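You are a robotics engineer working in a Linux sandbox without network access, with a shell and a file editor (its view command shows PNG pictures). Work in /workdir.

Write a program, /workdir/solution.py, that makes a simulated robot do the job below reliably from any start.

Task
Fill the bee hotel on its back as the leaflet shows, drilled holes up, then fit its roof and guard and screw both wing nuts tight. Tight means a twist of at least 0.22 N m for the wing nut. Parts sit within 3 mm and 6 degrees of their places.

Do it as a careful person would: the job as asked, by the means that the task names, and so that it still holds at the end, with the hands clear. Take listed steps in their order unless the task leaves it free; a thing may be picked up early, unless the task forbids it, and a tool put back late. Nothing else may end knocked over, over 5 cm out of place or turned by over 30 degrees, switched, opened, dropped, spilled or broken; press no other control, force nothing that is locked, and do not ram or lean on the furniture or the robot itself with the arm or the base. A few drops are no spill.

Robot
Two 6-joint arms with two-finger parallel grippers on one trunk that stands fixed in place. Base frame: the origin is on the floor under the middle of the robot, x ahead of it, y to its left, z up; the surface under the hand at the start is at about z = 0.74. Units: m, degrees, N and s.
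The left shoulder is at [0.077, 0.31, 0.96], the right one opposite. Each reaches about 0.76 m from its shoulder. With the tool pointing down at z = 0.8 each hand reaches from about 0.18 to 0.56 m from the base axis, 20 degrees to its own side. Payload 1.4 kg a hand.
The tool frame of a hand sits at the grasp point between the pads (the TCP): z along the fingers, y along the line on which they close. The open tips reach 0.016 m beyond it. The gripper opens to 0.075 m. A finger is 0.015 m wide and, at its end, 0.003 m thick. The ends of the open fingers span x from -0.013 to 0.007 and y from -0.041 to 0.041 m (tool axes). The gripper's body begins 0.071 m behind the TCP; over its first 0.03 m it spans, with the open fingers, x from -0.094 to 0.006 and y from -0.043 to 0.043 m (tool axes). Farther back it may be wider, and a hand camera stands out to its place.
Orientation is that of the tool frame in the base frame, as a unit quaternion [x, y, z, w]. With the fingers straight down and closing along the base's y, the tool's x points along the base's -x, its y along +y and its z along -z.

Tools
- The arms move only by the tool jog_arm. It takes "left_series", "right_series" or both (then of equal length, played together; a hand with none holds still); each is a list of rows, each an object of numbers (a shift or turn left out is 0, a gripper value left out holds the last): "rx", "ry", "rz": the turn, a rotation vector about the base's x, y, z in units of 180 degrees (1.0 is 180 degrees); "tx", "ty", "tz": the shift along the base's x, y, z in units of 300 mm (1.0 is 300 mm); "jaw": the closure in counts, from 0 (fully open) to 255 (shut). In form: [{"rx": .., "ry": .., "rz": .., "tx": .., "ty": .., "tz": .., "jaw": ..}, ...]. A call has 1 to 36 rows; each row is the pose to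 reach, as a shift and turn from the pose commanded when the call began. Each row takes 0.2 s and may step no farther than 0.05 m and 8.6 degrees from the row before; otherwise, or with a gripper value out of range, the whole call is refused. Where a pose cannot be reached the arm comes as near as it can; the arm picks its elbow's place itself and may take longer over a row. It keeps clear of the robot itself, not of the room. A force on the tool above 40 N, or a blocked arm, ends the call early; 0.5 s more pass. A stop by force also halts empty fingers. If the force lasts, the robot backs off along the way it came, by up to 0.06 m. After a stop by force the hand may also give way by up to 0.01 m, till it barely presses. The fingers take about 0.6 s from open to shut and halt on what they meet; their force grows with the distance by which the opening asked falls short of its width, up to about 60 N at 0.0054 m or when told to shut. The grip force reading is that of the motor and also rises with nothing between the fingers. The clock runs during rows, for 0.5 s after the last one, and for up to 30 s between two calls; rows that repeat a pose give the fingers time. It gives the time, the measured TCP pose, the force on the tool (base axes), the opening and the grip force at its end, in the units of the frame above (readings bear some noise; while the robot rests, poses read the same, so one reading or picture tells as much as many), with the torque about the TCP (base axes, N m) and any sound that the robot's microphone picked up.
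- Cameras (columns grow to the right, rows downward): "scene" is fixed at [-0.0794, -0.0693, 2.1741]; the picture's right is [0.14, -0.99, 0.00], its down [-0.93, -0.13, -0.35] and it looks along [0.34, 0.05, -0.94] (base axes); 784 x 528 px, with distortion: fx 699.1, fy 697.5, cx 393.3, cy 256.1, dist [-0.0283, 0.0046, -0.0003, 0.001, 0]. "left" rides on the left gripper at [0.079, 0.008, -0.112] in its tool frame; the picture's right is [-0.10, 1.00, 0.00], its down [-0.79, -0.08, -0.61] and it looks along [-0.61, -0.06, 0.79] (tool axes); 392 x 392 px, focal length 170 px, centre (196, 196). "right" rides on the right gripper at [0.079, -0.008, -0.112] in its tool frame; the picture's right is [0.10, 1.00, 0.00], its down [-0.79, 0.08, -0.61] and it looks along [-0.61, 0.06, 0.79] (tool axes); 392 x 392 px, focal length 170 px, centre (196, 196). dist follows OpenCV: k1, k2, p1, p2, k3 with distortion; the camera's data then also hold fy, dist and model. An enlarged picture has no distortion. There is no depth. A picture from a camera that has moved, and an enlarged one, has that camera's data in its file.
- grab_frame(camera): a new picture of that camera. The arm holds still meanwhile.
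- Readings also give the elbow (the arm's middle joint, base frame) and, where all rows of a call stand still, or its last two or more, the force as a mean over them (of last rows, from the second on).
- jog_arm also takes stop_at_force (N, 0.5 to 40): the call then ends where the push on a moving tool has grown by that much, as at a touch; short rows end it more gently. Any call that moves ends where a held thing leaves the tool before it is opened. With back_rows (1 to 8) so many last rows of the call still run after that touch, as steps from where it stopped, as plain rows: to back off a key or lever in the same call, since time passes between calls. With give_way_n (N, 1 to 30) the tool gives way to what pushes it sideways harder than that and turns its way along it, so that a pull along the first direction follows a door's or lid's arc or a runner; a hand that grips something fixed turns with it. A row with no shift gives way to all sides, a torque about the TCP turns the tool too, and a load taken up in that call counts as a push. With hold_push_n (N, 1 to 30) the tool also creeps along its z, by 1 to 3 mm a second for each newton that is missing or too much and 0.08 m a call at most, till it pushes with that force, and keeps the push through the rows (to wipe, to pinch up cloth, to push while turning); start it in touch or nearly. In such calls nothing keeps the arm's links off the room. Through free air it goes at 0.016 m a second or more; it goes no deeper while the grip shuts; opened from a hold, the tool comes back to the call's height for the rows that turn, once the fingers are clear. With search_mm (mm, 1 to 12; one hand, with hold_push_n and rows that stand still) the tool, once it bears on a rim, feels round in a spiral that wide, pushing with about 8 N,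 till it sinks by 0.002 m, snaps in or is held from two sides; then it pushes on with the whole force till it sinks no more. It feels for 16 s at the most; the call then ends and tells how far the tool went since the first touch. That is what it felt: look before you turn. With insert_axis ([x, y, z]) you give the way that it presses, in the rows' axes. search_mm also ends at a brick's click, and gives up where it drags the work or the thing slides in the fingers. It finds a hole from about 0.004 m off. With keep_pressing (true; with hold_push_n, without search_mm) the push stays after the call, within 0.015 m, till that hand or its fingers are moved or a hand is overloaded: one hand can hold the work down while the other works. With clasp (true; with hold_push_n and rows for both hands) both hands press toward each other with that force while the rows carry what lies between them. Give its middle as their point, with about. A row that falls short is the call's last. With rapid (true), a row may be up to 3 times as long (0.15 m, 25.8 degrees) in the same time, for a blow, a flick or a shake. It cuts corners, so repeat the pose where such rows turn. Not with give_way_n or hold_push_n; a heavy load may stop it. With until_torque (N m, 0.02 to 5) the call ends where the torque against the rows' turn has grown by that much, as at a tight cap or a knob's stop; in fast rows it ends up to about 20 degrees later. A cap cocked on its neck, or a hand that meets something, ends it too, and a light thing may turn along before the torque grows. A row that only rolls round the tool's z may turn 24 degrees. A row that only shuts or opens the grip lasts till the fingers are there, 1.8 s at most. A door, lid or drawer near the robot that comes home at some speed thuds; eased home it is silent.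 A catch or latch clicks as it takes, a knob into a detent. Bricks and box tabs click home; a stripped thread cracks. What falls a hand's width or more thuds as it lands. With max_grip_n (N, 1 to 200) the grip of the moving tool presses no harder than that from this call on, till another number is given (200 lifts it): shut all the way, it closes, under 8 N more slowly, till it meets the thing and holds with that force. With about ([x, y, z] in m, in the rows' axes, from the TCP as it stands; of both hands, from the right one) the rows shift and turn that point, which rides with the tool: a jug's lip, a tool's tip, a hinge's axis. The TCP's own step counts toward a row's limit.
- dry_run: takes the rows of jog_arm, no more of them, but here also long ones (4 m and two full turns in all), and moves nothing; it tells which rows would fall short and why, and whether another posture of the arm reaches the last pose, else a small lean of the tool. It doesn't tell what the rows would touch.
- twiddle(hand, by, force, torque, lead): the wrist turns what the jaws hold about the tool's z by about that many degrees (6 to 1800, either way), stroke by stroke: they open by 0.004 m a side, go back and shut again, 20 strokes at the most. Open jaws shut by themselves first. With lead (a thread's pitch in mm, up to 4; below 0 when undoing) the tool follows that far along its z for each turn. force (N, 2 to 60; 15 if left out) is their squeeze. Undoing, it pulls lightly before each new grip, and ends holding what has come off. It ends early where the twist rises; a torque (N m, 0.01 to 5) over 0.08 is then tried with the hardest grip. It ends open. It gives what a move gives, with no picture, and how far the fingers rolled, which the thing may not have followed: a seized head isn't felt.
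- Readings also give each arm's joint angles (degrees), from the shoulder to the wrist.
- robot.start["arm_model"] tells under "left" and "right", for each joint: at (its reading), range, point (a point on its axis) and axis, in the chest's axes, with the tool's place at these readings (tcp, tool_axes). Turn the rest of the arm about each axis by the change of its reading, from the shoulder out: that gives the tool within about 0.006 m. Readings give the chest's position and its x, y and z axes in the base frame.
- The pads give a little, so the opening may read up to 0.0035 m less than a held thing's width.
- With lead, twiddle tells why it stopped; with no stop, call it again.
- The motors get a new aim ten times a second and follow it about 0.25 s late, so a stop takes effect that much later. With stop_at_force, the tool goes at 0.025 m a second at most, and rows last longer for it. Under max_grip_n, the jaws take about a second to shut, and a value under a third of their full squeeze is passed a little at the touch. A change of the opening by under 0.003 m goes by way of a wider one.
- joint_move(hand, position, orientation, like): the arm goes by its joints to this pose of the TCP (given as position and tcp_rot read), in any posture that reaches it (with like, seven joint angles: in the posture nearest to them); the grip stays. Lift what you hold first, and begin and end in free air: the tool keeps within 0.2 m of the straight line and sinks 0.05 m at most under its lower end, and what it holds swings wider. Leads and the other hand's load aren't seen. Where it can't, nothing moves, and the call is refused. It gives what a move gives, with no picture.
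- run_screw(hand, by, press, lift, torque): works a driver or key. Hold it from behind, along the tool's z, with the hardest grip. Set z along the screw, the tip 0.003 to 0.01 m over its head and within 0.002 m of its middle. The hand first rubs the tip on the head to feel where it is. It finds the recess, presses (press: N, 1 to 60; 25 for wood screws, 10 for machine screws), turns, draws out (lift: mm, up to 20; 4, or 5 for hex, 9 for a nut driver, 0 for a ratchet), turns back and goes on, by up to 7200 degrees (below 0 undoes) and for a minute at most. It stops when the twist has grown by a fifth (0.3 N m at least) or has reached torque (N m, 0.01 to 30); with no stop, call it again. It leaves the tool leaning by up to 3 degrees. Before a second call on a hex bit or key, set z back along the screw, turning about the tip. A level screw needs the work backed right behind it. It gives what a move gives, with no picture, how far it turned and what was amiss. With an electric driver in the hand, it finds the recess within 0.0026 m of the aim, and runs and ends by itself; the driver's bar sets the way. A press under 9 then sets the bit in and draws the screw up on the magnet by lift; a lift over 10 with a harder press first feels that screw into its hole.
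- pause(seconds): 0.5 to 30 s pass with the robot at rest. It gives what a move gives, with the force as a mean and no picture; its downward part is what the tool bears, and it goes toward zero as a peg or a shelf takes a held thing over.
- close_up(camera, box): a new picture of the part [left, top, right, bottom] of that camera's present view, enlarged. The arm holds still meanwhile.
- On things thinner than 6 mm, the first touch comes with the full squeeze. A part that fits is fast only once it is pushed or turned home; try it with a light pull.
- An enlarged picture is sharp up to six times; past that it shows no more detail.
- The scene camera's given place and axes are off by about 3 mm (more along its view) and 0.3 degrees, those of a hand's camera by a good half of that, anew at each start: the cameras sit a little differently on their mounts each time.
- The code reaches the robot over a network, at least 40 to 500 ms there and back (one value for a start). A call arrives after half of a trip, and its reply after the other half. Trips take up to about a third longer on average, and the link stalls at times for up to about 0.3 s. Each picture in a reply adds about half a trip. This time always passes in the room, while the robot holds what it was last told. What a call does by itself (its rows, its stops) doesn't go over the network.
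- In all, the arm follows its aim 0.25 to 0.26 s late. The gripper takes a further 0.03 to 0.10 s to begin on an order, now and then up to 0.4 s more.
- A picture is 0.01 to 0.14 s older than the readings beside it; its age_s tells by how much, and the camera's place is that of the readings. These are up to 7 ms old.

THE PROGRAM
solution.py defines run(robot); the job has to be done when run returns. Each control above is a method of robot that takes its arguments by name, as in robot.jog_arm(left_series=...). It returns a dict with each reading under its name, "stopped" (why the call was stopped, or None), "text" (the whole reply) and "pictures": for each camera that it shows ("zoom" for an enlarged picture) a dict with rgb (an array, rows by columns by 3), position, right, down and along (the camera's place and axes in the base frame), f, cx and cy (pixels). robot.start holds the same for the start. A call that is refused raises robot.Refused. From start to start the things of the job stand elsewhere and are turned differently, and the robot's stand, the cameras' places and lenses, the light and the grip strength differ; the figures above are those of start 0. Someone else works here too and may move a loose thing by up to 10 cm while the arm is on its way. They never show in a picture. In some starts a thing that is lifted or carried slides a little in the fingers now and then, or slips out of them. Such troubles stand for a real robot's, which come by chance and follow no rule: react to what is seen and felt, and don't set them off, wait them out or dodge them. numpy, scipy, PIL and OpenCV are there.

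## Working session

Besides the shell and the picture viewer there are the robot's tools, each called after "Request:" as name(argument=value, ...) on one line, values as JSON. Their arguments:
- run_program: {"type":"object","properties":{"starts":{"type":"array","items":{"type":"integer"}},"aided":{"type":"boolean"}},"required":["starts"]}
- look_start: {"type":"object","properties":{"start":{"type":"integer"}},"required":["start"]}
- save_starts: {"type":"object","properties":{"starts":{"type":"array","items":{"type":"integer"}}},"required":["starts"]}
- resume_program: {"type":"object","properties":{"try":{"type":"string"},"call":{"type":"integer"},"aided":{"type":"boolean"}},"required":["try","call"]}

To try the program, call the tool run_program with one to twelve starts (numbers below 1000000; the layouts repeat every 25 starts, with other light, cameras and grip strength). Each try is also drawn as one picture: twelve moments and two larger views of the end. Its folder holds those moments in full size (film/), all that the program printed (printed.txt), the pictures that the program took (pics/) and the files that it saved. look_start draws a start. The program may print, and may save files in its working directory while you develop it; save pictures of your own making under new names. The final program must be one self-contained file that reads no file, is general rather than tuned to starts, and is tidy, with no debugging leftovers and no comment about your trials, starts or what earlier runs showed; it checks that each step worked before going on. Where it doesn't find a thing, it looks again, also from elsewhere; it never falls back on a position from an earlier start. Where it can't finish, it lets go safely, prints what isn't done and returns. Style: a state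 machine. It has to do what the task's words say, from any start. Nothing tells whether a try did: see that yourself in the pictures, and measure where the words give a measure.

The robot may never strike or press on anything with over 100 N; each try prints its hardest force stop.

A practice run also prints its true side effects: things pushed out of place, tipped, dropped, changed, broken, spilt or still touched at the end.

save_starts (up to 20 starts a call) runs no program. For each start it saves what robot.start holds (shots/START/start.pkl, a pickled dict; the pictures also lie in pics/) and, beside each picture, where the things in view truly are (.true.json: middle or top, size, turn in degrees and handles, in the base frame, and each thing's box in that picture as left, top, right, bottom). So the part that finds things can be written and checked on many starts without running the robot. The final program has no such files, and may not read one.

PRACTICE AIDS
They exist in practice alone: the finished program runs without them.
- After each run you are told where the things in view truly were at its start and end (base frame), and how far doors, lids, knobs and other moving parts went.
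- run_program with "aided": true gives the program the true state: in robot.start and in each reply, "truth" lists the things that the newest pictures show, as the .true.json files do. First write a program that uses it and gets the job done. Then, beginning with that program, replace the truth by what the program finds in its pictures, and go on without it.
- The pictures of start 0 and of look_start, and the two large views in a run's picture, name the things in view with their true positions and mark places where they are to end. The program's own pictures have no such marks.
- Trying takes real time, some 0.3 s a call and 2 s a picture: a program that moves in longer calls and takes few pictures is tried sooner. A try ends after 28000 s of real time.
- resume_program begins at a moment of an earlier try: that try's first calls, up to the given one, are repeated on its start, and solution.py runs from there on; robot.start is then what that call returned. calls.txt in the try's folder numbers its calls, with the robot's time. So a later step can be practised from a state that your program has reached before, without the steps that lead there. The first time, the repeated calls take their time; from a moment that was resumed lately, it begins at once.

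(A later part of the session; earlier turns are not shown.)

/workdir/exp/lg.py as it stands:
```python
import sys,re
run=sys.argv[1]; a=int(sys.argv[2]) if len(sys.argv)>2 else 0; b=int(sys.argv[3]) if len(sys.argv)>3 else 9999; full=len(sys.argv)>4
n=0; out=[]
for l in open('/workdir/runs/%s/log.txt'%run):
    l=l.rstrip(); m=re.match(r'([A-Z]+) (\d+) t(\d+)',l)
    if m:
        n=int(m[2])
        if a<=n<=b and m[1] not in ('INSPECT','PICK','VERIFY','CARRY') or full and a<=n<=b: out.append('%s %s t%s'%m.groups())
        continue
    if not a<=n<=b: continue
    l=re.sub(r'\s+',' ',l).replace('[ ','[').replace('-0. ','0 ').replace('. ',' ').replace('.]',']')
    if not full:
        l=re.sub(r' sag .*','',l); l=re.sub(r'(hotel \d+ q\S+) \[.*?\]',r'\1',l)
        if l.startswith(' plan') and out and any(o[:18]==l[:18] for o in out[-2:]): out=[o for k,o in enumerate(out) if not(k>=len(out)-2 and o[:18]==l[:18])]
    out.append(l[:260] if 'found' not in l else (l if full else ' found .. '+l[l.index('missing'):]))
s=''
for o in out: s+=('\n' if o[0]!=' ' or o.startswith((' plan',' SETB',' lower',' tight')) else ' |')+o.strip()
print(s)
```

```bash
cd /workdir && python exp/lg.py 031_start15 | cut -c1-420 | sed -n 1,200p | grep -n "" | sed -n '40,75p'; echo ------; python exp/lg.py 031_start17 | cut -c1-420 | tail -32
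```

```text
40:lower 503 goal 19 ok (-0.2 -0.7 51) (-1.0 -1.4 28) (-1.1 0.2 17) (-0.7 0.2 15) |hotel 508 q0.78 |part 509 q0.62 [0.8 -0.3 -0.6 0.1 0.2 0 ]
41:CHOOSE 509 t917 |again 513 q0.91 2 [0 1.7 -0.7 0.3 0.1 -0.1]
42:plan l nesting tube (0.696 0.253 0.767) yaw -0 tilt 0 r0.64 lean 40 skew 0 gap 46 -> spot (0.40 0.30) yaw 0 tilt 0 lean 40 cost 12.1 0.3s |glance 517 q0.83 [-0.2 0.2 -2.8 0.4 1.2 0.3] |grasp 520 [0.1 -0.6 1.3 0 0 -0.1] gap 22.1 of 24.0 |hotel 508 q0.78 load q0.85 [0.7 -2.2 -1.9 0.1 0.7 0 ]
43:CHOOSE 527 t955 |again 531 q0.91 2 [-0.5 1.6 -0.5 0.3 0.2 0 ]
44:plan l nesting tube (0.402 0.300 0.776) yaw -0 tilt 0 r0.34 lean 10 skew 0 gap 46 -> place lean 10 cost 3.8 0.2s |glance 534 q0.72 [-0.3 -2 -3.2 0 0.5 0.1] |grasp 537 [1 1.3 0.8 0.2 -0.3 -0.1] gap 22.2 of 24.0 |side q0.83 [-2.3 5 -1.6 0.8 -0.5 0.2] across 0.42 |hotel 539 q0.87 both q0.56 [1.4 -1.4 -4.6 -0.1 -0.6 0 ] SLID foot [-3.1 1.9 98 ] |hotel 545 q0.91 load q0.63 [-0.3 0 0.6 -0.3 -0.2 -0.1] foot [-1.5 1.5 70.6] 
45:lower 553 goal 19 ok (-1.4 0.0 52) (-1.1 -0.3 29) (-0.4 0.2 20) (-0.6 -0.1 11) |hotel 558 q0.32 |hotel 560 q0.23 |hotel 562 q0.17
46:SEARCH 562 t1023 |found .. missing {'nesting tube': 2} 2s |found .. missing {'nesting tube': 2} 3s |found .. missing {'nesting tube': 2} 2s |found .. missing {'nesting tube': 2} 1s |found .. missing {'nesting tube': 2} 1s |found .. missing {'nesting tube': 2} 1s
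47:SURVEY 595 t1098 |again 684 q0.86 66 [17.3 23.3 -2.3 0.6 -0.4 -29.8] |found .. missing {'nesting tube': 2} 34s |found .. missing {'nesting tube': 1} 3s |found .. missing {} 0s
48:CHOOSE 690 t1222 |again 694 q0.85 2 [-0.8 0.6 -0.9 0 -0.1 0.3]
49:plan l nesting tube (0.623 0.215 0.750) yaw 7 tilt 90 r0.57 lean 45 skew 0 gap 46 -> spot (0.40 0.26) yaw 75 tilt 0 lean 45 cost 13.5 1.5s |glance 697 q0.80 [2 -0.8 -1.6 0 0.4 0.1] |grasp 700 [0.5 -1.1 1.8 0 -0.2 -0.3] gap 21.3 of 24.0 |hotel 562 q0.17 load q0.66 [0.3 -2.3 -0.5 0.2 0.1 0.2]
50:CHOOSE 707 t1270 |again 711 q0.95 2 [1.1 -0.4 -0.5 0.1 0 0 ]
51:plan l nesting tube (0.394 0.166 0.776) yaw 60 tilt 0 r0.36 lean 5 skew 0 gap 46 -> place lean 5 cost 2.7 0.4s |glance 714 q0.61 [-0.9 -1 -1.7 -0.4 -0.3 0 ] |grasp 717 [0.2 -0.5 -0.1 0.1 -0.2 -0.2] gap 22.6 of 24.0 |side q0.77 [-5.8 2.3 -2.5 0.4 -0.1 0.1] across 0.80 |hotel 719 q0.76 both q0.59 [1.2 -0.9 -0.1 -1.4 0 -0.1] foot [3.1 -1.3 91 ] |hotel 725 q0.79 load q0.75 [-0.1 0 0.1 0 -0.1 0 ] foot [0.4 1.3 69.8]
52:lower 738 goal 16 STUCK (-1.6 -2.1 56) (-4.8 0.3 54) w(-0.6 -0.5 56) (-2.1 -0.8 56) (-4.7 0.5 54) w(-0.3 0.9 55) (-1.6 2.7 56) (-4.9 3.6 54) w(-1.0 -0.7 55) (-7.5 1.6 54) (0.1 -0.2 69)
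53:SETBACK 738 Setback the nesting tube did not go in
54:RECOVER 738 t1355 |side q0.79 [-3.8 4.7 -1.7 0.6 -0.3 0.3] across 0.60 |hotel 742 q0.76 both q0.74 [-8.1 -2.1 -3 2.2 -8.9 0.3] SLID foot [-8.9 -1.1 96 ] |side q0.78 [-3.4 4.3 -0.4 0.5 -0.3 0.1] across 0.41 |hotel 748 q0.81 both q0.78 [-0.1 0.1 0.5 -0.2 0 0 ] foot [-0.4 -1.9 88.2] |hotel 754 q0.82 load q0.71 [-0.1 0 0.1 0 0.1 0 ] foot [-1.9 -0.6 70.4] |hotel 757 q0.83 load q0.70 [-0.1 0.1 -0.1 -0.1 -0.1 0 ] foot [0.8 
55:lower 769 goal 19 STUCK (1.6 -0.6 56) (8.5 4.3 54) w(-0.2 -0.2 55) (0.9 1.4 56) (8.3 6.5 53) w(0.7 1.0 54) (7.5 5.6 53) w(0.7 0.3 53) (8.5 5.1 52) (0.9 -0.1 72)
56:SETBACK 769 Setback the nesting tube did not go in
57:RECOVER 769 t1437 |side q0.80 [-3.3 4.8 -0.6 0.7 -0.2 0.2] across 0.42 |hotel 773 q0.81 both q0.36 [0 -0.1 -0.2 0.3 -0.1 0.1] foot [-0.3 -2.8 86.2] |hotel 779 q0.81 load q0.54 [-8.4 -0.4 3.9 0.2 -8 0.1] SLID foot [-4.8 -4.7 66.1] |side q0.78 [-3.3 4.8 -0.6 0.7 -0.2 0.2] across 0.42 |both q0.43 [-0.1 0.6 0.1 -0.4 0 -0.1] foot [2.5 -2 71.7] |hotel 786 q0.83 load q0.45 [-0.2 0.2 0.1 0 -0.1 0 ] foot [0.3 0.4 71.9]
58:lower 797 goal 19 STUCK (0.3 0.3 52) (5.5 7.9 47) w(1.4 3.8 48) (3.4 10.3 44) w(-0.4 7.0 46) (2.9 12.0 42) w(-0.6 5.8 44) (1.8 14.0 37) (0.1 1.4 75)
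59:SETBACK 797 Setback the nesting tube did not go in
60:RECOVER 797 t1508 |load q0.17 [-0.5 0 -0.2 0.3 -0.2 0.1]
61:CHOOSE 806 t1523 |again 810 q0.83 2 [2.2 6.1 -19.9 -44.8 78.3 0.4]
62:plan l nesting tube (0.407 0.268 0.757) yaw 143 tilt 90 r0.35 lean 45 skew 0 gap 46 -> spot (0.40 0.26) yaw 75 tilt 0 lean 45 cost 13.7 3.7s |glance 813 q0.63 [0.5 -0.6 -0.3 0.1 -0.1 0.3] |grasp 816 [-1.8 1.1 -0.3 0 0.5 -0.1] gap 21.4 of 24.0 |load q0.66 [0 -2.3 -0.2 0.3 0.1 0.2]
63:CHOOSE 823 t1560 |again 827 q0.93 2 [1.2 0.3 -0.5 0.1 0 0 ]
64:plan l nesting tube (0.394 0.167 0.776) yaw 60 tilt 0 r0.36 lean 15 skew 0 gap 46 -> place lean 15 cost 2.8 0.3s |glance 830 q0.69 [-2.2 -0.8 -2.5 0.3 0.7 0 ] |grasp 833 [-0.1 0.3 0.1 0 0.3 -0.2] gap 22.6 of 24.0 |side q0.80 [-2.6 4.7 -2 0.4 -0.4 0.3] across 0.78 |hotel 835 q0.82 both q0.71 [0.6 -2.3 0 0.1 0 0 ] foot [-4.2 4.7 92.2] |hotel 841 q0.85 load q0.65 [0 0.1 0.2 -0.1 0 0 ] foot [-2.1 1.6 72.9] |hotel 844 q0.
65:lower 855 goal 19 STUCK (3.2 -0.7 55) (1.9 4.0 53) w(3.5 0.7 54) (2.3 1.7 54) w(3.6 1.8 55) (4.6 2.9 53) w(4.0 -0.8 54) (2.8 3.4 53) (0.7 -0.1 70)
66:SETBACK 855 Setback the nesting tube did not go in
67:RECOVER 855 t1644 |side q0.79 [-1.4 3.2 -0.7 0.4 -0.5 0.3] across 0.58 |hotel 859 q0.80 both q0.68 [7.7 0.2 -4.2 -0.2 8.9 0 ] SLID foot [-1.6 -5.9 95.4] |side q0.77 [0.8 3.2 -0.8 -0.1 -0.7 0 ] across 0.80 |hotel 865 q0.80 both q0.73 [-0.2 -0.2 0.1 0.1 -0.1 -0.1] foot [-1.5 -0.1 89.9] |hotel 871 q0.79 load q0.66 [0 0 0.2 -0.1 0.2 0 ] foot [2.6 0.8 71.5] |hotel 874 q0.80 load q0.71 [0 -0.1 0.2 0 0.2 0 ] foot [0.2 0.2 7
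68:lower 897 goal 19 ok (0.2 0.4 56) (-1.4 3.1 55) w(-0.3 0.2 56) (-0.7 1.1 56) (-4.6 6.1 54) w(-0.1 -1.4 55) (-7.6 11.0 50) w(-2.9 0.3 52) (-9.1 9.9 46) w(-5.2 -3.7 46) (-9.0 1.7 40) w(-8.6 0.5 40) (-11.3 4.1 36) w(-11.4 3.1 37) (-14.0 6.6 33) w(-6.2 -4.5 33) ( |hotel 902 q0.78 |part 903 q0.25 [0.1 0 1 0.4 -0.1 0 ] |hotel 905 q0.75 |part 906 q0.31 [0 0 9.6 -0.1 0 0 ] |hotel 908 q0.67 |part 909 q0.34 [0.7 -0.1 26.2 1.2 
69:SEARCH 909 t1783 |found .. missing {'nesting tube': 1} 1s |found .. missing {'nesting tube': 1} 2s
70:SURVEY 918 t1802 |again 1007 q0.72 66 [-1.4 -0.5 -1.2 0.3 -0.1 -0.1] |found .. missing {'nesting tube': 2, 'roof': 1} 32s |found .. missing {'nesting tube': 1, 'roof': 1} 4s |found .. missing {'nesting tube': 1, 'roof': 1} 2s |found .. missing {'nesting tube': 1, 'roof': 1} 1s |found .. missing {'nesting tube': 1, 'roof': 1} 1s |found .. missing {'nesting tube': 1} 1s
71:CHOOSE 1034 t1971
72:plan l nesting tube (0.341 -0.133 0.823) yaw 30 tilt 90 r0.52 lean 38 skew 0 gap 46 -> spot (0.40 0.31) yaw 90 tilt 0 lean 55 cost 13.6 3.7s |again 1039 q0.57 2 [5.2 1.9 0 0 0 1 ]
73:plan r nesting tube (0.346 -0.131 0.823) yaw 30 tilt 90 r0.33 lean 60 skew 0 gap 46 -> place lean 30 cost 12.8 1.5s |glance 1043 q0.38 [2.7 -4.8 -0.2 -0.2 0.3 1.4]
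74:CHOOSE 1043 t2004 |again 1048 q0.52 2 [2.8 0.7 0.4 2.1 -3.3 3.7]
75:plan l nesting tube (0.349 -0.130 0.823) yaw 35 tilt 86 r0.52 lean 43 skew 0 gap 46 -> spot (0.40 0.26) yaw 75 tilt 0 lean 45 cost 13.0 2.6s |glance 1051 q0.24 [7.9 3 0.3 0.2 -0.2 1.8]
------
plan r wing nut (0.343 -0.235 0.749) yaw 93 tilt 0 r0.29 lean 0 skew 0 gap 25 -> place lean 0 cost 3.2 0.0s |glance 824 q0.57 [-1 0.7 -0.5 -0.4 -0.3 0.6] |grasp 827 [0.9 -1.5 0.7 0 0.4 -0.3] gap 14.0 of 14.4 |side q0.97 [3.2 -1 -1.4 -0.4 -0.3 -0.3] across 0.67 |hotel 829 q0.86 both q0.70 [0.9 1.4 -2.1 0 -0.6 0.3] SLID foot [0 -0.9 49 ] |hotel 835 q0.87 load q0.66 [0.3 0 -0.7 -0.1 -0.1 -0.1] foot [-2 0.3 25.5] |hotel 
lower 841 goal 6 ok (-0.6 -0.8 9) (-0.6 -0.5 6)
SCREW 844 t1821 |hotel 846 q0.83 |part 847 q0.65 [0.6 0.4 3.4 0.5 0.6 -0.5] |hotel 850 q0.82 |! 913 stopped in row 15 (right hand): the torque grew by the amount asked; the commanded pose is now the measured one
tighten 913 True q6 6 -> 42 0.21 0.25 0.28 0.30 0.35 0.37 0.41 0.45
CHOOSE 927 t2076 |again 931 q0.90 2 [0.3 0.9 0.6 -0.1 0.1 -0.6]
plan r wing nut (0.489 -0.531 0.746) yaw 89 tilt 1 r0.49 lean 1 skew 0 gap 36 -> place lean 0 cost 4.4 0.0s |glance 934 q0.54 [-1.4 -0.8 1.7 -0.1 0.2 0.3] |grasp 937 [0.6 1.1 1.2 0.1 -0.1 0.1] gap 14.2 of 14.4 |side q0.82 [-3 0.6 -2.8 -0.3 -0.1 -0.1] across 0.40 |hotel 939 q0.87 both q0.46 [-1.1 0.9 -0.8 0 -0.9 0.7] foot [1.3 -5.5 46.5] |hotel 945 q0.86 load q0.35 [-0.5 0.7 -0.7 -0.2 0.3 0.1] foot [3.3 -1.4 23.5] |ho
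lower 951 goal 6 ok (-0.8 -0.6 10) (-0.7 -0.7 8)
SCREW 954 t2140 |hotel 957 q0.85 |part 958 q0.41 [0.4 1.1 4.4 -0.2 0.3 14.2]
SEARCH 958 t2149 |found .. missing {'wing nut': 1} 2s |found .. missing {} 3s
CHOOSE 966 t2166
plan r wing nut (0.409 0.069 0.829) yaw 104 tilt 0 r0.51 lean 50 skew 0 gap 57 -> spot (0.40 -0.31) yaw -90 tilt 12 lean 38 cost 16.3 0.5s |again 971 q0.47 2 [0.5 2.9 2.6 5.3 -5.4 -8.7]
SEARCH 971 t2186 |found .. missing {'wing nut': 1} 5s |found .. missing {'wing nut': 1} 4s |found .. missing {'wing nut': 1} 4s |found .. missing {'wing nut': 1} 1s |found .. missing {'wing nut': 1} 2s
SURVEY 998 t2260 |again 1087 q0.83 66 [-1.4 1.6 -0.2 0.1 0.2 0.2] |found .. missing {'wing nut': 1} 13s |found .. missing {} 6s
CHOOSE 1087 t2376
plan r wing nut (0.411 0.074 0.829) yaw -73 tilt 0 r0.51 lean 50 skew 0 gap 57 -> spot (0.40 -0.31) yaw -90 tilt 12 lean 38 cost 16.2 0.5s |again 1091 q0.46 2 [-1.3 -0.1 -1.3 -0.3 -0.8 -9.2]
SEARCH 1091 t2405 |found .. missing {'wing nut': 1} 4s |found .. missing {'wing nut': 1} 3s
SURVEY 1100 t2427 |again 1189 q0.86 66 [1 0.4 -0.4 0.1 0.2 0 ] |found .. missing {'wing nut': 1} 16s |found .. missing {} 2s
CHOOSE 1189 t2548 |again 1193 q0.95 2 [1.5 0.9 -0.2 -0.1 0 -1.4]
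plan r wing nut (0.407 -0.086 0.830) yaw 9 tilt 2 r0.41 lean 19 skew 0 gap 36 -> place lean 20 cost 9.3 0.1s |glance 1196 q0.71 [-0.2 -1.1 0.2 -1 -0.5 0 ] |grasp 1199 [-0.1 -0.7 -0.2 0 0.4 0 ] gap 14.3 of 14.4 |hotel 1201 q0.25 |! 1202 stopped in row 5 (right hand): the held thing left the tool; the commanded pose is now the measured one
SETBACK 1203 Slip the wing nut left the fingers
RECOVER 1203 t2599
SEARCH 1205 t2602 |found .. missing {'wing nut': 1} 3s |found .. missing {'wing nut': 1} 5s |found .. missing {'wing nut': 1} 2s |found .. missing {'wing nut': 1} 5s |found .. missing {'wing nut': 1} 3s
SURVEY 1232 t2679 |again 1321 q0.85 66 [-4 83.6 -0.1 -0.2 -0.1 -7.2] |found .. missing {'wing nut': 1} 15s |found .. missing {} 2s
CHOOSE 1321 t2798
plan l wing nut (0.393 -0.002 0.831) yaw 2 tilt 1 r0.45 lean 10 skew 0 gap 36 -> place lean 10 cost 7.4 2.4s |again 1326 q1.01 2 [1.5 -1.5 -0.1 0 0 -0.2]
plan r wing nut (0.394 -0.004 0.831) yaw 2 tilt 1 r0.45 lean 50 skew 0 gap 57 -> spot (0.40 -0.31) yaw -90 tilt 12 lean 38 cost 15.8 2.7s |glance 1331 q0.59 [-1.4 4 0 -0.2 -0.8 0.8] |glance 1333 q0.65 [1.2 -1.1 -0.2 -0.1 -0.7 2.4] |grasp 1336 [-1.8 2.5 -0.3 -0.1 0.1 0.3] gap 34.1 of 35.4 |! 1337 stopped in row 6 (right hand): the held thing left the tool; the commanded pose is now the measured one
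SETBACK 1338 Slip the wing nut left the fingers
RECOVER 1338 t2874
SEARCH 1340 t2877 |found .. missing {'wing nut': 1} 5s |found .. missing {'wing nut': 1} 3s |found .. missing {'wing nut': 1} 4s |found .. missing {'wing nut': 1} 4s |found .. missing {'wing nut': 1} 3s
SURVEY 1366 t2948 |again 1455 q0.84 66 [-3.7 -71.8 -0.5 0.1 0 2.9] |found .. missing {'wing nut': 1} 14s |found .. missing {} 2s
CHOOSE 1455 t3067
END 1455 t3067
```

```bash
cd /workdir && python exp/lg.py 031_start13 | cut -c1-520 | head -30; cat src/plan.py src/geom.py | head -240
```

```text
START 0 t0
CALIBRATE 2 t4 |calib [1.2 0.6 0.7 0.7 1.2 1.4 0.8 0.7 0.7 0.4 0.8 1.8] ('left', array([-0.5, -0.1, 0.5, -0.5, -0.9, -2.3]), array([-0.1, -1.4, 0.9])) ('right', array([-0.5, 0.3, -0.2, 1.9, 0.8, 0.2]), array([6.9, 3.6, -0.8]))
SURVEY 31 t80 |again 120 q0.91 66 [0.2 0 -0.5 0.1 0 0 ] |found .. missing {'bamboo cane': 1} 30s |found .. missing {'bamboo cane': 1} 1s |found .. missing {'bamboo cane': 1} 1s |found .. missing {'bamboo cane': 1} 1s
CHOOSE 139 t244 |again 143 q0.88 2 [0.9 1.5 0.3 0.1 0 -0.4]
plan r drilled block (0.328 -0.015 0.769) yaw 147 tilt 0 r0.39 lean 10 skew 0 gap 51 -> spot (0.33 -0.59) yaw -135 tilt 0 lean 10 cost 9.2 0.4s |glance 146 q0.88 [-1.1 -0.3 0.4 0.3 0 0.3] |grasp 149 [1 0 2.6 -0.2 -0.2 -0.1] gap 28.3 of 28.8 |load q0.73 [0.3 0.1 0.5 -0.2 0.7 -0.1]
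CHOOSE 156 t282 |again 162 q0.93 3 [0 -0.8 -0.1 0 0 0 ]
plan r case (0.470 0.001 0.787) yaw -90 tilt 0 r0.51 lean 0 skew 0 gap 38 -> spot (0.39 0.01) yaw 120 tilt 0 lean 0 cost 24.3 0.2s |glance 166 q0.91 [-0.6 1.9 1.3 0.2 0.1 0.2] |grasp 170 [2.6 0.2 4.1 0.3 -0.4 -0.3] gap 15.8 of 15.7 |load q0.88 [-0.4 0.6 0.5 -0.2 -0.2 -0.2]
CHOOSE 179 t337 |again 184 q0.91 2 [0.5 -0.3 0.1 0.1 0.1 0 ]
plan l long divider (0.606 0.342 0.776) yaw 90 tilt 0 r0.55 lean 7 skew 7 gap 30 -> place lean 0 cost 4.6 0.0s |glance 187 q0.88 [-2 0.9 -0.3 -0.2 0.3 0.1] |grasp 191 [-0.4 -1.1 0.6 0.2 0 0 ] gap 6.9 of 7.8 |hotel 193 q0.43 |again 199 q0.82 3 [5.4 -6.7 10.1 5 3.1 0.2] |hotel 193 q0.43 load q0.85 [0.1 -0.5 0 -0.4 -0.2 0 ]
CHOOSE 206 t397 |again 210 q0.88 2 [2 -1.1 0.5 0.6 0.6 -0.4]
plan l long divider (0.356 0.586 0.770) yaw -0 tilt 1 r0.41 lean 9 skew 0 gap 30 -> place lean 4 cost 0.9 0.0s |glance 213 q0.79 [1.1 -0.7 -0.5 0.2 -0.3 0.4] |grasp 216 [-0.6 -0.2 0.4 0 0.2 0 ] gap 7.1 of 7.8 |hotel 218 q0.46 |again 224 q0.84 3 [-0.4 -0.1 0.3 0 0 0 ] |hotel 226 q0.45 |again 232 q0.83 3 [-0.2 0 0.1 0 0 0 ] |hotel 234 q0.46 |again 240 q0.85 3 [0.1 -0.1 0.1 0 0 0 ] |hotel 242 q0.45 |again 248 q0.84 3 [0.3 0.3 0.1 0 -0.1 0 ] |hotel 250 q0.46 |again 256 q0.84 3 [-0.3 -0.2 -0.1 0 0 0 ] |hotel 258 q0.45 |
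FINISH 440 t840 |hotel 434 q0.48 load q0.82 [1.8 -0.5 0.2 -0.3 0.2 -0.3]
END 448 t857
from fit import *


def tint_share(tone, tint):
    r, g, b = np.moveaxis(np.log(tone + 0.01), -1, 0)
    along, across = (r - g) * tint[0] + (g - b) * tint[1], (r - g) * tint[1] - (g - b) * tint[0]
    return np.clip((1.4 * along - 0.7 * np.abs(across)) / np.dot(tint, tint) - 0.1, 0, 1)


class Plan:
    """Pictures laid on one level and averaged, as if seen from straight above; rows run along x, columns along y.

    What shows the other bodies is left out."""

    def __init__(self, views, z, low, high, cell, others=()):
        self.z, self.low, self.cell = z, np.array(low, float), cell
        self.x, self.y = np.meshgrid(*(np.arange(a, b, cell) for a, b in zip(low, high)), indexing="ij", copy=False)
        weight, colour, edges = (np.zeros((*self.x.shape, layers), np.float32) for layers in (1, 3, 2))
        for view in views:
            self.add(view, others, weight, colour, edges)
        self.colour = (colour / (weight + 1e-6) * (weight > 0.01)).astype(np.float16)
        self.edges = (edges / (weight + 0.02)).astype(np.float16)

    def add(self, view, others, total, colour, edges):
        rough = np.stack([self.x[::8, ::8], self.y[::8, ::8], np.full_like(self.x[::8, ::8], self.z)], -1)
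        uv = view.project(rough)
        near = np.linalg.norm(rough - view.eye, axis=2) < 2.2 * (view.eye[2] - self.z)
        rows, columns = np.nonzero(near & (uv > 0).all(2) & (uv < view.size).all(2))
        if not len(rows):
            return
        part = tuple(slice(max(8 * k.min() - 8, 0), 8 * k.max() + 8) for k in (rows, columns))
        sight = (np.stack([self.x[part], self.y[part], np.full_like(self.x[part], self.z)], -1) - view.eye).astype(np.float32)
        local = cv2.transform(sight, view.T[:3, :3].T)
        depth = np.maximum(local[..., 2], 0.03)
        uv = (view.f * local[..., :2] / depth[..., None] + view.centre).astype(np.float32)
        steep = -sight[..., 2] / np.sqrt(cv2.transform(sight * sight, np.ones((1, 3))))
        weight = cv2.erode(cv2.remap(view.free(others), uv, None, cv2.INTER_LINEAR), np.ones((3, 3)))
        weight *= steep ** 3 / (0.5 + (depth / (view.f * self.cell)) ** 2)
        tone = cv2.remap(view.tone, uv, None, cv2.INTER_LINEAR, borderMode=cv2.BORDER_REPLICATE)
        dx, dy = (cv2.Sobel(tone, cv2.CV_32F, *order, scale=0.25) for order in ((0, 1), (1, 0)))
        xx, yy, xy = (cv2.transform(a * b, np.ones((1, 3))) for a, b in ((dx, dx), (dy, dy), (dx, dy)))
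        total[part] += weight[..., None]
        colour[part] += weight[..., None] * tone
        edges[part] += cv2.merge([xx - yy, 2 * xy]) * (weight / (xx + yy + 0.12 ** 2))[..., None]

    def place(self, index):
        return vec(*(self.low + np.array(index) * self.cell), self.z)

    def blank(self, score, body):
        """Rule out the cells under a body."""
        cells = ((body.corners[:, :2] - self.low) / self.cell)[:, ::-1].astype(np.int32)
        cv2.fillConvexPoly(score, cv2.convexHull(cells), 0.0)

    def tinted(self, tint):
        """From 0 to 1: how far each cell's colour has gone from the table's toward this redness and yellowness."""
        return tint_share(self.colour.astype(np.float32), tint)

    def detail(self):
        """How much each cell's neighbourhood changes in every direction; lines, grain and shadows count little."""
        colour = self.colour.astype(np.float32)
        shown = cv2.erode(colour.any(2).astype(np.float32), np.ones((5, 5)))
        colour += 2 * (colour - colour.mean(2, keepdims=True))
        dx, dy = (cv2.Sobel(colour, cv2.CV_32F, *order) for order in ((0, 1), (1, 0)))
        xx, yy, xy = (cv2.GaussianBlur((a * b).sum(2) * shown, (0, 0), 0.006 / self.cell) for a, b in ((dx, dx), (dy, dy), (dx, dy)))
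        return np.sqrt(np.maximum(xx + yy - np.hypot(xx - yy, 2 * xy), 0))

    def along(self, degrees):
        """For each cell, how clearly an edge runs through it in this direction."""
        a = math.radians(2 * degrees)
        return cv2.transform(self.edges.astype(np.float32), -vec([math.cos(a), math.sin(a)]))

    def mean_over(self, layers, offsets):
        """For each cell, the mean of what the layers hold, each at its own offset from the cell."""
        total = np.zeros(self.x.shape, np.float32)
        for layer, steps in zip(layers, np.round(offsets[:, :2] / self.cell).astype(int)):
            to, come = (tuple(slice(max(0, way * k), max(0, n + min(0, way * k))) for k, n in zip(steps, total.shape))
                        for way in (-1, 1))
            total[to] += layer[come]
        return total / len(offsets)


def peaks(score, apart, count):
    """The highest local maxima of a map, at least `apart` cells from each other."""
    score, found = score.copy(), []
    for _ in range(count):
        i, j = np.unravel_index(np.argmax(score), score.shape)
        found.append((float(score[i, j]), (i, j)))
        cv2.circle(score, (int(j), int(i)), int(apart), -9.0, -1)
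    return found
import math
import numpy as np
import cv2

X, Y, Z = np.eye(3)


def vec(*a):
    return np.array(a, float)


def unit(v):
    v = np.asarray(v, float)
    return v / max(np.linalg.norm(v), 1e-12)


def norm(v):
    return float(np.linalg.norm(v))


def cross(a, b):
    return np.array([a[1] * b[2] - a[2] * b[1], a[2] * b[0] - a[0] * b[2], a[0] * b[1] - a[1] * b[0]])


def wrap(angle, period=360.0):
    return (angle + period / 2) % period - period / 2


def excess(value, limit, scale):
    """A cost that is zero up to the limit and one at `scale` beyond it."""
    return (np.maximum(value - limit, 0) / scale) ** 2


def some(rows, most):
    return rows[np.linspace(0, len(rows) - 1, min(most, len(rows))).astype(int)]


def rot(v):
    """Rotation matrix of a rotation vector in radians."""
    return cv2.Rodrigues(np.array(v, float))[0]


def turn(axis, degrees):
    return rot(unit(axis) * math.radians(degrees))


def rotvec(R):
    s = vec(R[2, 1] - R[1, 2], R[0, 2] - R[2, 0], R[1, 0] - R[0, 1]) / 2
    n, c = norm(s), (np.trace(R) - 1) / 2
    if c < -0.99:
        return cv2.Rodrigues(np.ascontiguousarray(R))[0].ravel()
    return s * (math.atan2(n, c) / n) if n > 1e-12 else s


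def angle_between(a, b):
    return math.degrees(math.atan2(norm(cross(a, b)), float(np.dot(a, b))))


def heading(v):
    return math.degrees(math.atan2(v[1], v[0]))


def pose(R=None, p=None):
    T = np.eye(4)
    if R is not None:
        T[:3, :3] = R
    if p is not None:
        T[:3, 3] = p
    return T


def inv(T):
    return pose(T[:3, :3].T, -T[:3, :3].T @ T[:3, 3])


def apply(T, points):
    return np.asarray(points, float) @ T[:3, :3].T + T[:3, 3]


def carried(poses, points):
    """The points as each of many poses places them."""
    return np.asarray(points, float) @ np.swapaxes(poses[..., :3, :3], -1, -2) + poses[..., None, :3, 3]


def placed(T, spheres):
    return np.column_stack([apply(T, spheres[:, :3]), spheres[:, 3]])


def shifted(T, d):
    step = np.zeros((*np.shape(d)[:-1], 4, 4))
    step[..., :3, 3] = d
    return T + step


def turned(T, R, about):
    return pose(R @ T[:3, :3], about + R @ (T[:3, 3] - about))


def levelled(T, z):
    return pose(turn(Z, heading(T[:, 0])), (*T[:2, 3], z))


def nudged(T, d):
    """T shifted by d[:3] and turned about its own origin by d[3:], both in the outer frame."""
    return pose(rot(d[3:]) @ T[:3, :3], T[:3, 3] + d[:3])


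def difference(A, B):
    """The nudge that takes B to A."""
    return np.concatenate([A[:3, 3] - B[:3, 3], rotvec(A[:3, :3] @ B[:3, :3].T)])


def between(A, B, s):
    return nudged(A, difference(B, A) * s)


def orthonormal(M):
    U, _, Vt = np.linalg.svd(M)
    return U @ Vt


def quat_matrix(q):
    x, y, z, w = unit(q)
    return np.array([[1 - 2 * (y * y + z * z), 2 * (x * y - z * w), 2 * (x * z + y * w)],
                     [2 * (x * y + z * w), 1 - 2 * (x * x + z * z), 2 * (y * z - x * w)],
                     [2 * (x * z - y * w), 2 * (y * z + x * w), 1 - 2 * (x * x + y * y)]])


def matrix_quat(R):
    v = rotvec(R)
    a = norm(v)
    return np.append(unit(v) * math.sin(a / 2), math.cos(a / 2))


DOWN = np.diag([-1.0, 1.0, -1.0])


def tool_axes(azimuth, lean, roll=0.0):
    """Fingers lean by `lean` from straight down toward `azimuth`; `roll` turns the hand about them."""
    return turn(Z, azimuth) @ turn(Y, -lean) @ turn(Z, roll) @ DOWN
```

```bash
cd /workdir && cat exp/cl.py; python exp/cl.py 031_start15 548 558 | cut -c1-300; grep -h "lower" runs/031_start{12,14,16,18,19,21,22,23}/log.txt | grep -v "goal 0" | awk '{print $4, $NF}' | tr -d ')' | awk '{d=$2-$1; h[d]++} END{for(k in h) print k, h[k]}' | sort -n | tr '\n' ';'
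```

```text
import sys,pickle,numpy as np,os
np.set_printoptions(precision=1,suppress=True,linewidth=220)
name=sys.argv[1]; a,b=int(sys.argv[2]),int(sys.argv[3]); f=open('/workdir/runs/%s/calls.pkl'%name,'rb'); n=min(int(x[:4]) for x in os.listdir('/workdir/runs/%s/st'%name))
while n<b:
    c=pickle.load(f)
    if c[0]=='note': continue
    n+=1
    if n>=a and 'clock' in c[2] and 'left_position' in c[2]:
        s='left' if 'left_series' in c[1] else 'right' if 'right_series' in c[1] else None
        if s is None: print(n,c[0],c[2]['clock']); continue
        r=c[2]; rows=c[1][s+'_series']; l=rows[-1]
        print(n,s[0],'t%.1f'%r['clock'],len(rows),'cmd',np.array([l['tx'],l['ty'],l['tz']])*300,np.array([l['rx'],l['ry'],l['rz']])*180,l.get('jaw',''),'p',np.array(r[s+'_position'])*1000,'q',np.array(r[s+'_joint angles'])[[0,1,3,4,5,6]],'F',np.array(r[s+'_ft_force']),'gap %.1f'%(r[s+'_finger_gap']*1e3),r['stopped'] or '')
550 l t998.3 6 cmd [ -1.7  -0.2 -21.2] [ 0.4 -0.4 -0.2]  p [ 327.1 -147.7  868.5] q [ 51.5  53.4  55.   67.2  79.8 111.2] F [-0.2  0.2 -0.2] gap 22.1 
551 l t1000.3 7 cmd [ -0.2  -0.1 -22.5] [ 0.1  0.  -0. ]  p [ 326.7 -148.3  845.8] q [ 51.6  54.1  58.8  62.6  79.9 111.2] F [ 0.9  0.4 -0.8] gap 22.1 
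552 l t1001.9 5 cmd [ -0.  -0. -12.] [-0. -0.  0.]  p [ 326.8 -149.1  836.9] q [ 51.6  54.6  60.   60.7  79.8 111.3] F [ 0.8 -0.2  0. ] gap 22.1 
553 l t1003.5 4 cmd [ 0.2 -0.3 -2.7] [-0.1 -0.1  0. ]  p [ 328.5 -147.8  828. ] q [ 51.4  55.2  61.1  59.2  79.8 111.4] F [-4.8  5.1 -0.2] gap 22.1 
554 l t1004.6 3 cmd [ 0.9  0.1 -0.5] [-0.4 -0.   0.2]  p [ 327.2 -148.8  827.6] q [ 51.6  55.1  61.3  58.9  79.9 111.4] F [ 0.9 -0.3 -0.5] gap 22.1 
555 l t1010.2 1 cmd [0. 0. 0.] [0. 0. 0.] 143 p [ 328.7 -149.2  828.2] q [ 51.5  55.   61.4  58.5  80.  111.5] F [ 1.5 -0.2  0.3] gap 27.4 
556 l t1012.2 7 cmd [ 0.4 -0.7 49.9] [-0.6 -0.7  0.1]  p [ 325.3 -140.1  845. ] q [ 51.4  54.6  57.6  65.6  80.9 111.3] F [ 0.1 -0.4 -5.9] gap 27.6 
557 l t1013.4 3 cmd [0. 0. 0.] [0. 0. 0.]  p [ 325.3 -140.1  845.1] q [ 51.4  54.6  57.6  65.6  80.9 111.3] F [ 0.  -0.6 -5.3] gap 27.6 
-6 7;-5 11;-4 36;-3 35;-2 20;-1 11;0 7;1 4;2 1;32 1;71 1;
```

```bash
cd /workdir && cat src/shape.py | sed -n 1,131p | head -140; sed -n 80,201p src/things.py
```

```text
from geom import *
import functools
from scipy.spatial import ConvexHull


class Shape:
    """The model of a thing: convex solids that hide and collide, and the edges that show in a picture."""

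    def __init__(self, spacing=0.004):
        self.spacing = spacing
        self.hulls, self.barrels, self.starts = [], [], []
        self.planes = np.zeros((0, 4))
        self.points, self.tangents = np.zeros((0, 3)), np.zeros((0, 3))
        self.corners, self.middle, self.half, self.radius = np.zeros((0, 3)), np.zeros(3), np.zeros(3), 0.0

    def _steps(self, length, least=2):
        n = max(least, int(length / self.spacing + 0.37))
        return (np.arange(n) + 0.5) / n

    def _add(self, points, tangents):
        self.points = np.vstack([self.points, points])
        self.tangents = np.vstack([self.tangents, np.broadcast_to(tangents, np.shape(points))])

    def line(self, a, b):
        a, b = np.array(a, float), np.array(b, float)
        self._add(a + np.outer(self._steps(norm(b - a)), b - a), unit(b - a))

    def path(self, corners, z):
        for a, b in zip(corners, corners[1:]):
            self.line((*a, z), (*b, z))

    def ring(self, x, y, z, radius):
        a = self._steps(2 * math.pi * radius, 10) * 2 * math.pi
        c, s = np.cos(a), np.sin(a)
        self._add(np.stack([x + radius * c, y + radius * s, np.full_like(a, z)], 1), np.stack([-s, c, 0 * a], 1))

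    def plate(self, outline, half):
        """The edges of a flat piece whose outline is given in x and z."""
        for (xa, za), (xb, zb) in zip(outline, outline[1:] + outline[:1]):
            self.line((xa, -half, za), (xa, half, za))
            for y in (-half, half):
                self.line((xa, y, za), (xb, y, zb))

    def solid(self, corners):
        self.hulls.append(np.array(corners, float))
        planes = ConvexHull(self.hulls[-1]).equations
        self.starts.append(len(self.planes))
        self.planes = np.vstack([self.planes, planes[np.unique(np.round(planes, 5), axis=0, return_index=True)[1]]])
        self.corners = np.vstack(self.hulls)
        self.half = np.ptp(self.corners, axis=0) / 2
        self.middle = self.corners.min(0) + self.half
        self.radius = float(np.linalg.norm(self.corners - self.middle, axis=1).max())

    def spheres(self):
        """Its outer corners and balls that fill it, as rows of x, y, z and radius."""
        step = max(0.008, self.radius / 7)
        low, high = self.corners.min(0), self.corners.max(0)
        axes = [np.linspace(a + min(step, b - a) / 2, b - min(step, b - a) / 2, round((b - a) / step + 0.5)) for a, b in zip(low, high)]
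        grid = np.stack(np.meshgrid(*axes), -1).reshape(-1, 3)
        grid = grid[self.distance(grid) < 0]
        balls = np.column_stack([grid, np.minimum((grid - low).min(1), (high - grid).min(1)).clip(0, step / 2)])
        outer = some(self.corners[ConvexHull(self.corners).vertices], 32)
        return np.vstack([balls, np.column_stack([outer, np.zeros(len(outer))])])

    def prism(self, outline, z0, z1, edges=True):
        self.solid([(x, y, z) for x, y in outline for z in (z0, z1)])
        if edges:
            for z in (z0, z1):
                self.path(list(outline) + [outline[0]], z)
            for x, y in outline:
                self.line((x, y, z0), (x, y, z1))

    def box(self, x0, x1, y0, y1, z0, z1, edges=True):
        self.prism([(x0, y0), (x1, y0), (x1, y1), (x0, y1)], z0, z1, edges)

    def cylinder(self, x, y, radius, z0, z1):
        sides = 16 if radius > 0.0085 else 8
        self.prism([(x + radius * math.cos(a), y + radius * math.sin(a))
                    for a in np.arange(sides) * 2 * math.pi / sides], z0, z1, False)
        self.barrels.append((x, y, radius, z0 + (z1 - z0) * self._steps(z1 - z0)))

    def edges(self, eye):
        """Edge points and their directions as seen from the eye, in the thing's own frame."""
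        points, tangents = [self.points], [self.tangents]
        for x, y, radius, heights in self.barrels:
            toward = math.atan2(eye[1] - y, eye[0] - x)
            half = math.acos(min(1.0, radius / max(math.hypot(eye[0] - x, eye[1] - y), 1e-9)))
            for a in (toward - half, toward + half):
                points.append(np.stack([np.full_like(heights, x + radius * math.cos(a)),
                                        np.full_like(heights, y + radius * math.sin(a)), heights], 1))
                tangents.append(np.tile(Z, (len(heights), 1)))
        return np.vstack(points), np.vstack(tangents)

    def distance(self, points):
        """Lower bound of each point's distance to the thing, below zero inside it."""
        return np.maximum.reduceat(self.planes[:, :3] @ points.T + self.planes[:, 3:], self.starts).min(0)

    def entry(self, eye, points, grow=0.0):
        """Where each line of sight first enters the thing: 0 at the eye, 1 at the point, inf if never."""
        at_eye = (self.planes[:, :3] @ eye + self.planes[:, 3] - grow)[:, None].astype(np.float32)
        slope = (self.planes[:, :3] @ (points - eye).T).astype(np.float32)
        slope[slope == 0] = 1e-12
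        t = -at_eye / slope
        enter = np.maximum.reduceat(np.where(slope < 0, t, 0), self.starts)
        leave = np.minimum.reduceat(np.where(slope > 0, t, np.inf), self.starts)
        return np.where(enter < leave, enter, np.inf).min(0)


class Body:
    """A shape at a pose."""

    def __init__(self, shape, T):
        self.shape, self.T = shape, T

    @property
    def middle(self):
        return apply(self.T, self.shape.middle)

    @property
    def corners(self):
        return apply(self.T, self.shape.corners)

    def local(self, points):
        return (points - self.T[:3, 3]) @ self.T[:3, :3]

    def distance(self, points):
        return self.shape.distance(self.local(points))

    def hides(self, eye, points, grow):
        return self.shape.entry(self.local(eye), self.local(points), grow) < 1
    s.prism([(-ROOF_FOOT, 0), (ROOF_FOOT, 0), (0, ROOF_APEX)], 0, 0.06)
    s.prism([(-0.0103, 0), (-0.0157, -0.009), (0.0157, -0.009), (0.0103, 0)], TONGUE_FOOT, 0.06)
    out = unit([ROOF_APEX, ROOF_FOOT])
    end = vec(0.0983, ROOF_APEX * (1 - 0.0983 / ROOF_FOOT))
    for a in (-1, 1):
        s.prism([(0, ROOF_APEX), end * (a, 1), (end + out * ROOF_BOARD) * (a, 1),
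                 (0, ROOF_APEX + ROOF_BOARD / out[1])], 0, ROOF_TOP)
    return s


def guard_shape():
    s = Shape(0.005)
    outer, inner, bar = (0.0868, 0.0719), (0.0712, 0.0602), 0.009
    for z in (0, GUARD_PLATE):
        s.path([(a * outer[0], b * outer[1]) for a, b in ((1, 1), (-1, 1), (-1, -1), (1, -1), (1, 1))], z)
        for b in (-1, 1):
            s.path([(a * inner[0], b * y) for a, y in ((1, bar), (-1, bar), (-1, inner[1]), (1, inner[1]), (1, bar))], z)
    for a in (-1, 1):
        s.box(a * inner[0], a * outer[0], -outer[1], outer[1], 0, GUARD_PLATE, False)
        s.box(-outer[0], outer[0], a * inner[1], a * outer[1], 0, GUARD_PLATE, False)
        s.ring(a * STUD_X, 0, GUARD_PLATE, 0.0035)
    s.box(-outer[0], outer[0], -bar, bar, 0, GUARD_PLATE, False)
    s.box(-0.0287, 0.0287, -0.0056, 0.0056, GUARD_PLATE, 0.0223)
    return s


def nut_shape():
    s = Shape(0.002)
    s.cylinder(0, 0, 0.0072, 0, 0.0115)
    for z in (0, 0.0115):
        s.ring(0, 0, z, 0.0071)
        s.ring(0, 0, z, 0.0036)
    for a in (-1, 1):
        wing = [(a * x, z) for x, z in ((0.0072, 0.0028), (0.0119, 0.0043), (0.0177, 0.0127), (0.0162, 0.0203),
                                        (0.0114, 0.0203), (0.0072, 0.0115))]
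        s.plate(wing, 0.0016)
        s.solid([(x, y, z) for x, z in wing for y in (-0.0016, 0.0016)])
    return s


def tray_shape():
    s = Shape(0.006)
    s.box(-TRAY_HALF[0], TRAY_HALF[0], -TRAY_HALF[1], TRAY_HALF[1], 0, TRAY - TABLE)
    for x, radius, row in ((-0.119, 0.004, np.arange(-0.121, 0.12, 0.048)), (-0.053, 0.007, np.arange(-0.063, 0.12, 0.058))):
        for y in row:
            s.cylinder(x, y, radius, 0.008, 0.018)
            s.ring(x, y, 0.018, radius)
    for x in (0.08, 0.135):
        for y in (0.01, 0.09):
            s.box(x - 0.011, x + 0.011, y - 0.009, y + 0.009, 0.008, 0.018, False)
    s.path([(0.25, TABLE_LEFT), (TABLE_FRONT, TABLE_LEFT), (TABLE_FRONT, -0.3)], 0)
    return s


def board_shape():
    s = Shape(0.006)
    s.box(-TRAY_HALF[0], TRAY_HALF[0], -TRAY_HALF[1], TRAY_HALF[1], 0, TRAY - TABLE)
    for y in (-0.047, 0.113):
        s.box(-0.103, -0.001, y - 0.005, y + 0.005, 0.008, 0.017)
    for x in (-0.103, -0.025):
        s.cylinder(x, -0.113, 0.002, 0.008, 0.018)
    return s


def leaflet_shape():
    s = Shape(0.008)
    s.solid([(x, y, z) for x, z in ((0, 0), (0.149, 0.26), (0.17, 0)) for y in (-0.21, 0.21)])
    s.line((0, -0.21, 0.003), (0, 0.21, 0.003))
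    for y in (-0.21, 0.21):
        s.line((0, y, 0.003), (0.149, y, 0.26))
    return s


FINGER = ((0.016, -0.005, 0.0045, 0.0022), (-0.015, -0.029, 0.007, 0.0068), (-0.06, -0.08, 0.009, 0.024))


@functools.lru_cache(None)
def hand_shape(gap_mm):
    """The fingers, each a thin tip on a thick root, and the gripper's body, in the tool frame."""
    s = Shape()
    for side in (-1, 1):
        for pair in zip(FINGER, FINGER[1:]):
            s.solid([(x, side * (gap_mm / 2000 + y), z) for z, x0, x1, thick in pair for x in (x0, x1) for y in (0, thick)])
    s.box(-0.094, 0.009, -0.06, 0.06, -0.2, -0.061, False)
    return s


@functools.lru_cache(None)
def hand_spheres(gap_mm, camera_side):
    """Balls that fill the hand, as rows of x, y, z and radius in the tool frame."""
    rows, table = [], np.array(FINGER)[::-1].T
    for z in (0.0147, 0.01, 0.004, -0.003, -0.011, -0.02, -0.03, -0.042, -0.054):
        x0, x1, thick = (np.interp(z, table[0], column) for column in table[1:])
        for x in np.linspace(x0 + thick / 2, x1 - thick / 2, round((x1 - x0) / max(0.004, 1.2 * thick)) + 1):
            rows += [(x, side * (gap_mm / 2000 + thick / 2), z, thick / 2) for side in (-1, 1)]
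    rows += [(x, y, -0.076, 0.02) for x in (-0.08, -0.056, -0.032, -0.008) for y in (-0.032, -0.011, 0.011, 0.032)]
    rows += [(-0.08, 0, -0.103, 0.018)] + [(x, 0, -0.128, 0.01) for x in (0.01, 0.035, 0.06)]
    rows += [(-0.044, 0, z, 0.04) for z in (-0.11, -0.14, -0.17, -0.2, -0.24)]
    return np.array(rows + [(0.087, camera_side * 0.008, -0.124, 0.019)])


def wrist_shape():
    """The room that a hand takes behind its fingers, with its camera and a margin."""
    s = Shape()
    s.box(-0.11, 0.025, -0.07, 0.07, -0.3, -0.05, False)
    s.box(0, 0.12, -0.035, 0.035, -0.16, -0.09, False)
    return s


def counter_shape():
    """The kitchen counter at the table's front left corner, in the tray's frame."""
    s = Shape()
    s.box(-0.8, TABLE_FRONT + 0.002, TABLE_LEFT - 0.018, 0.95, 0, 0.172, False)
    return s


def trunk_shape():
    s = Shape()
    s.box(-0.3, 0.155, -0.435, 0.435, 0.6, 0.89, False)
    for y in (-0.3, 0.3):
        s.cylinder(0.06, y, 0.065, 0.885, 1.025)
    return s
```

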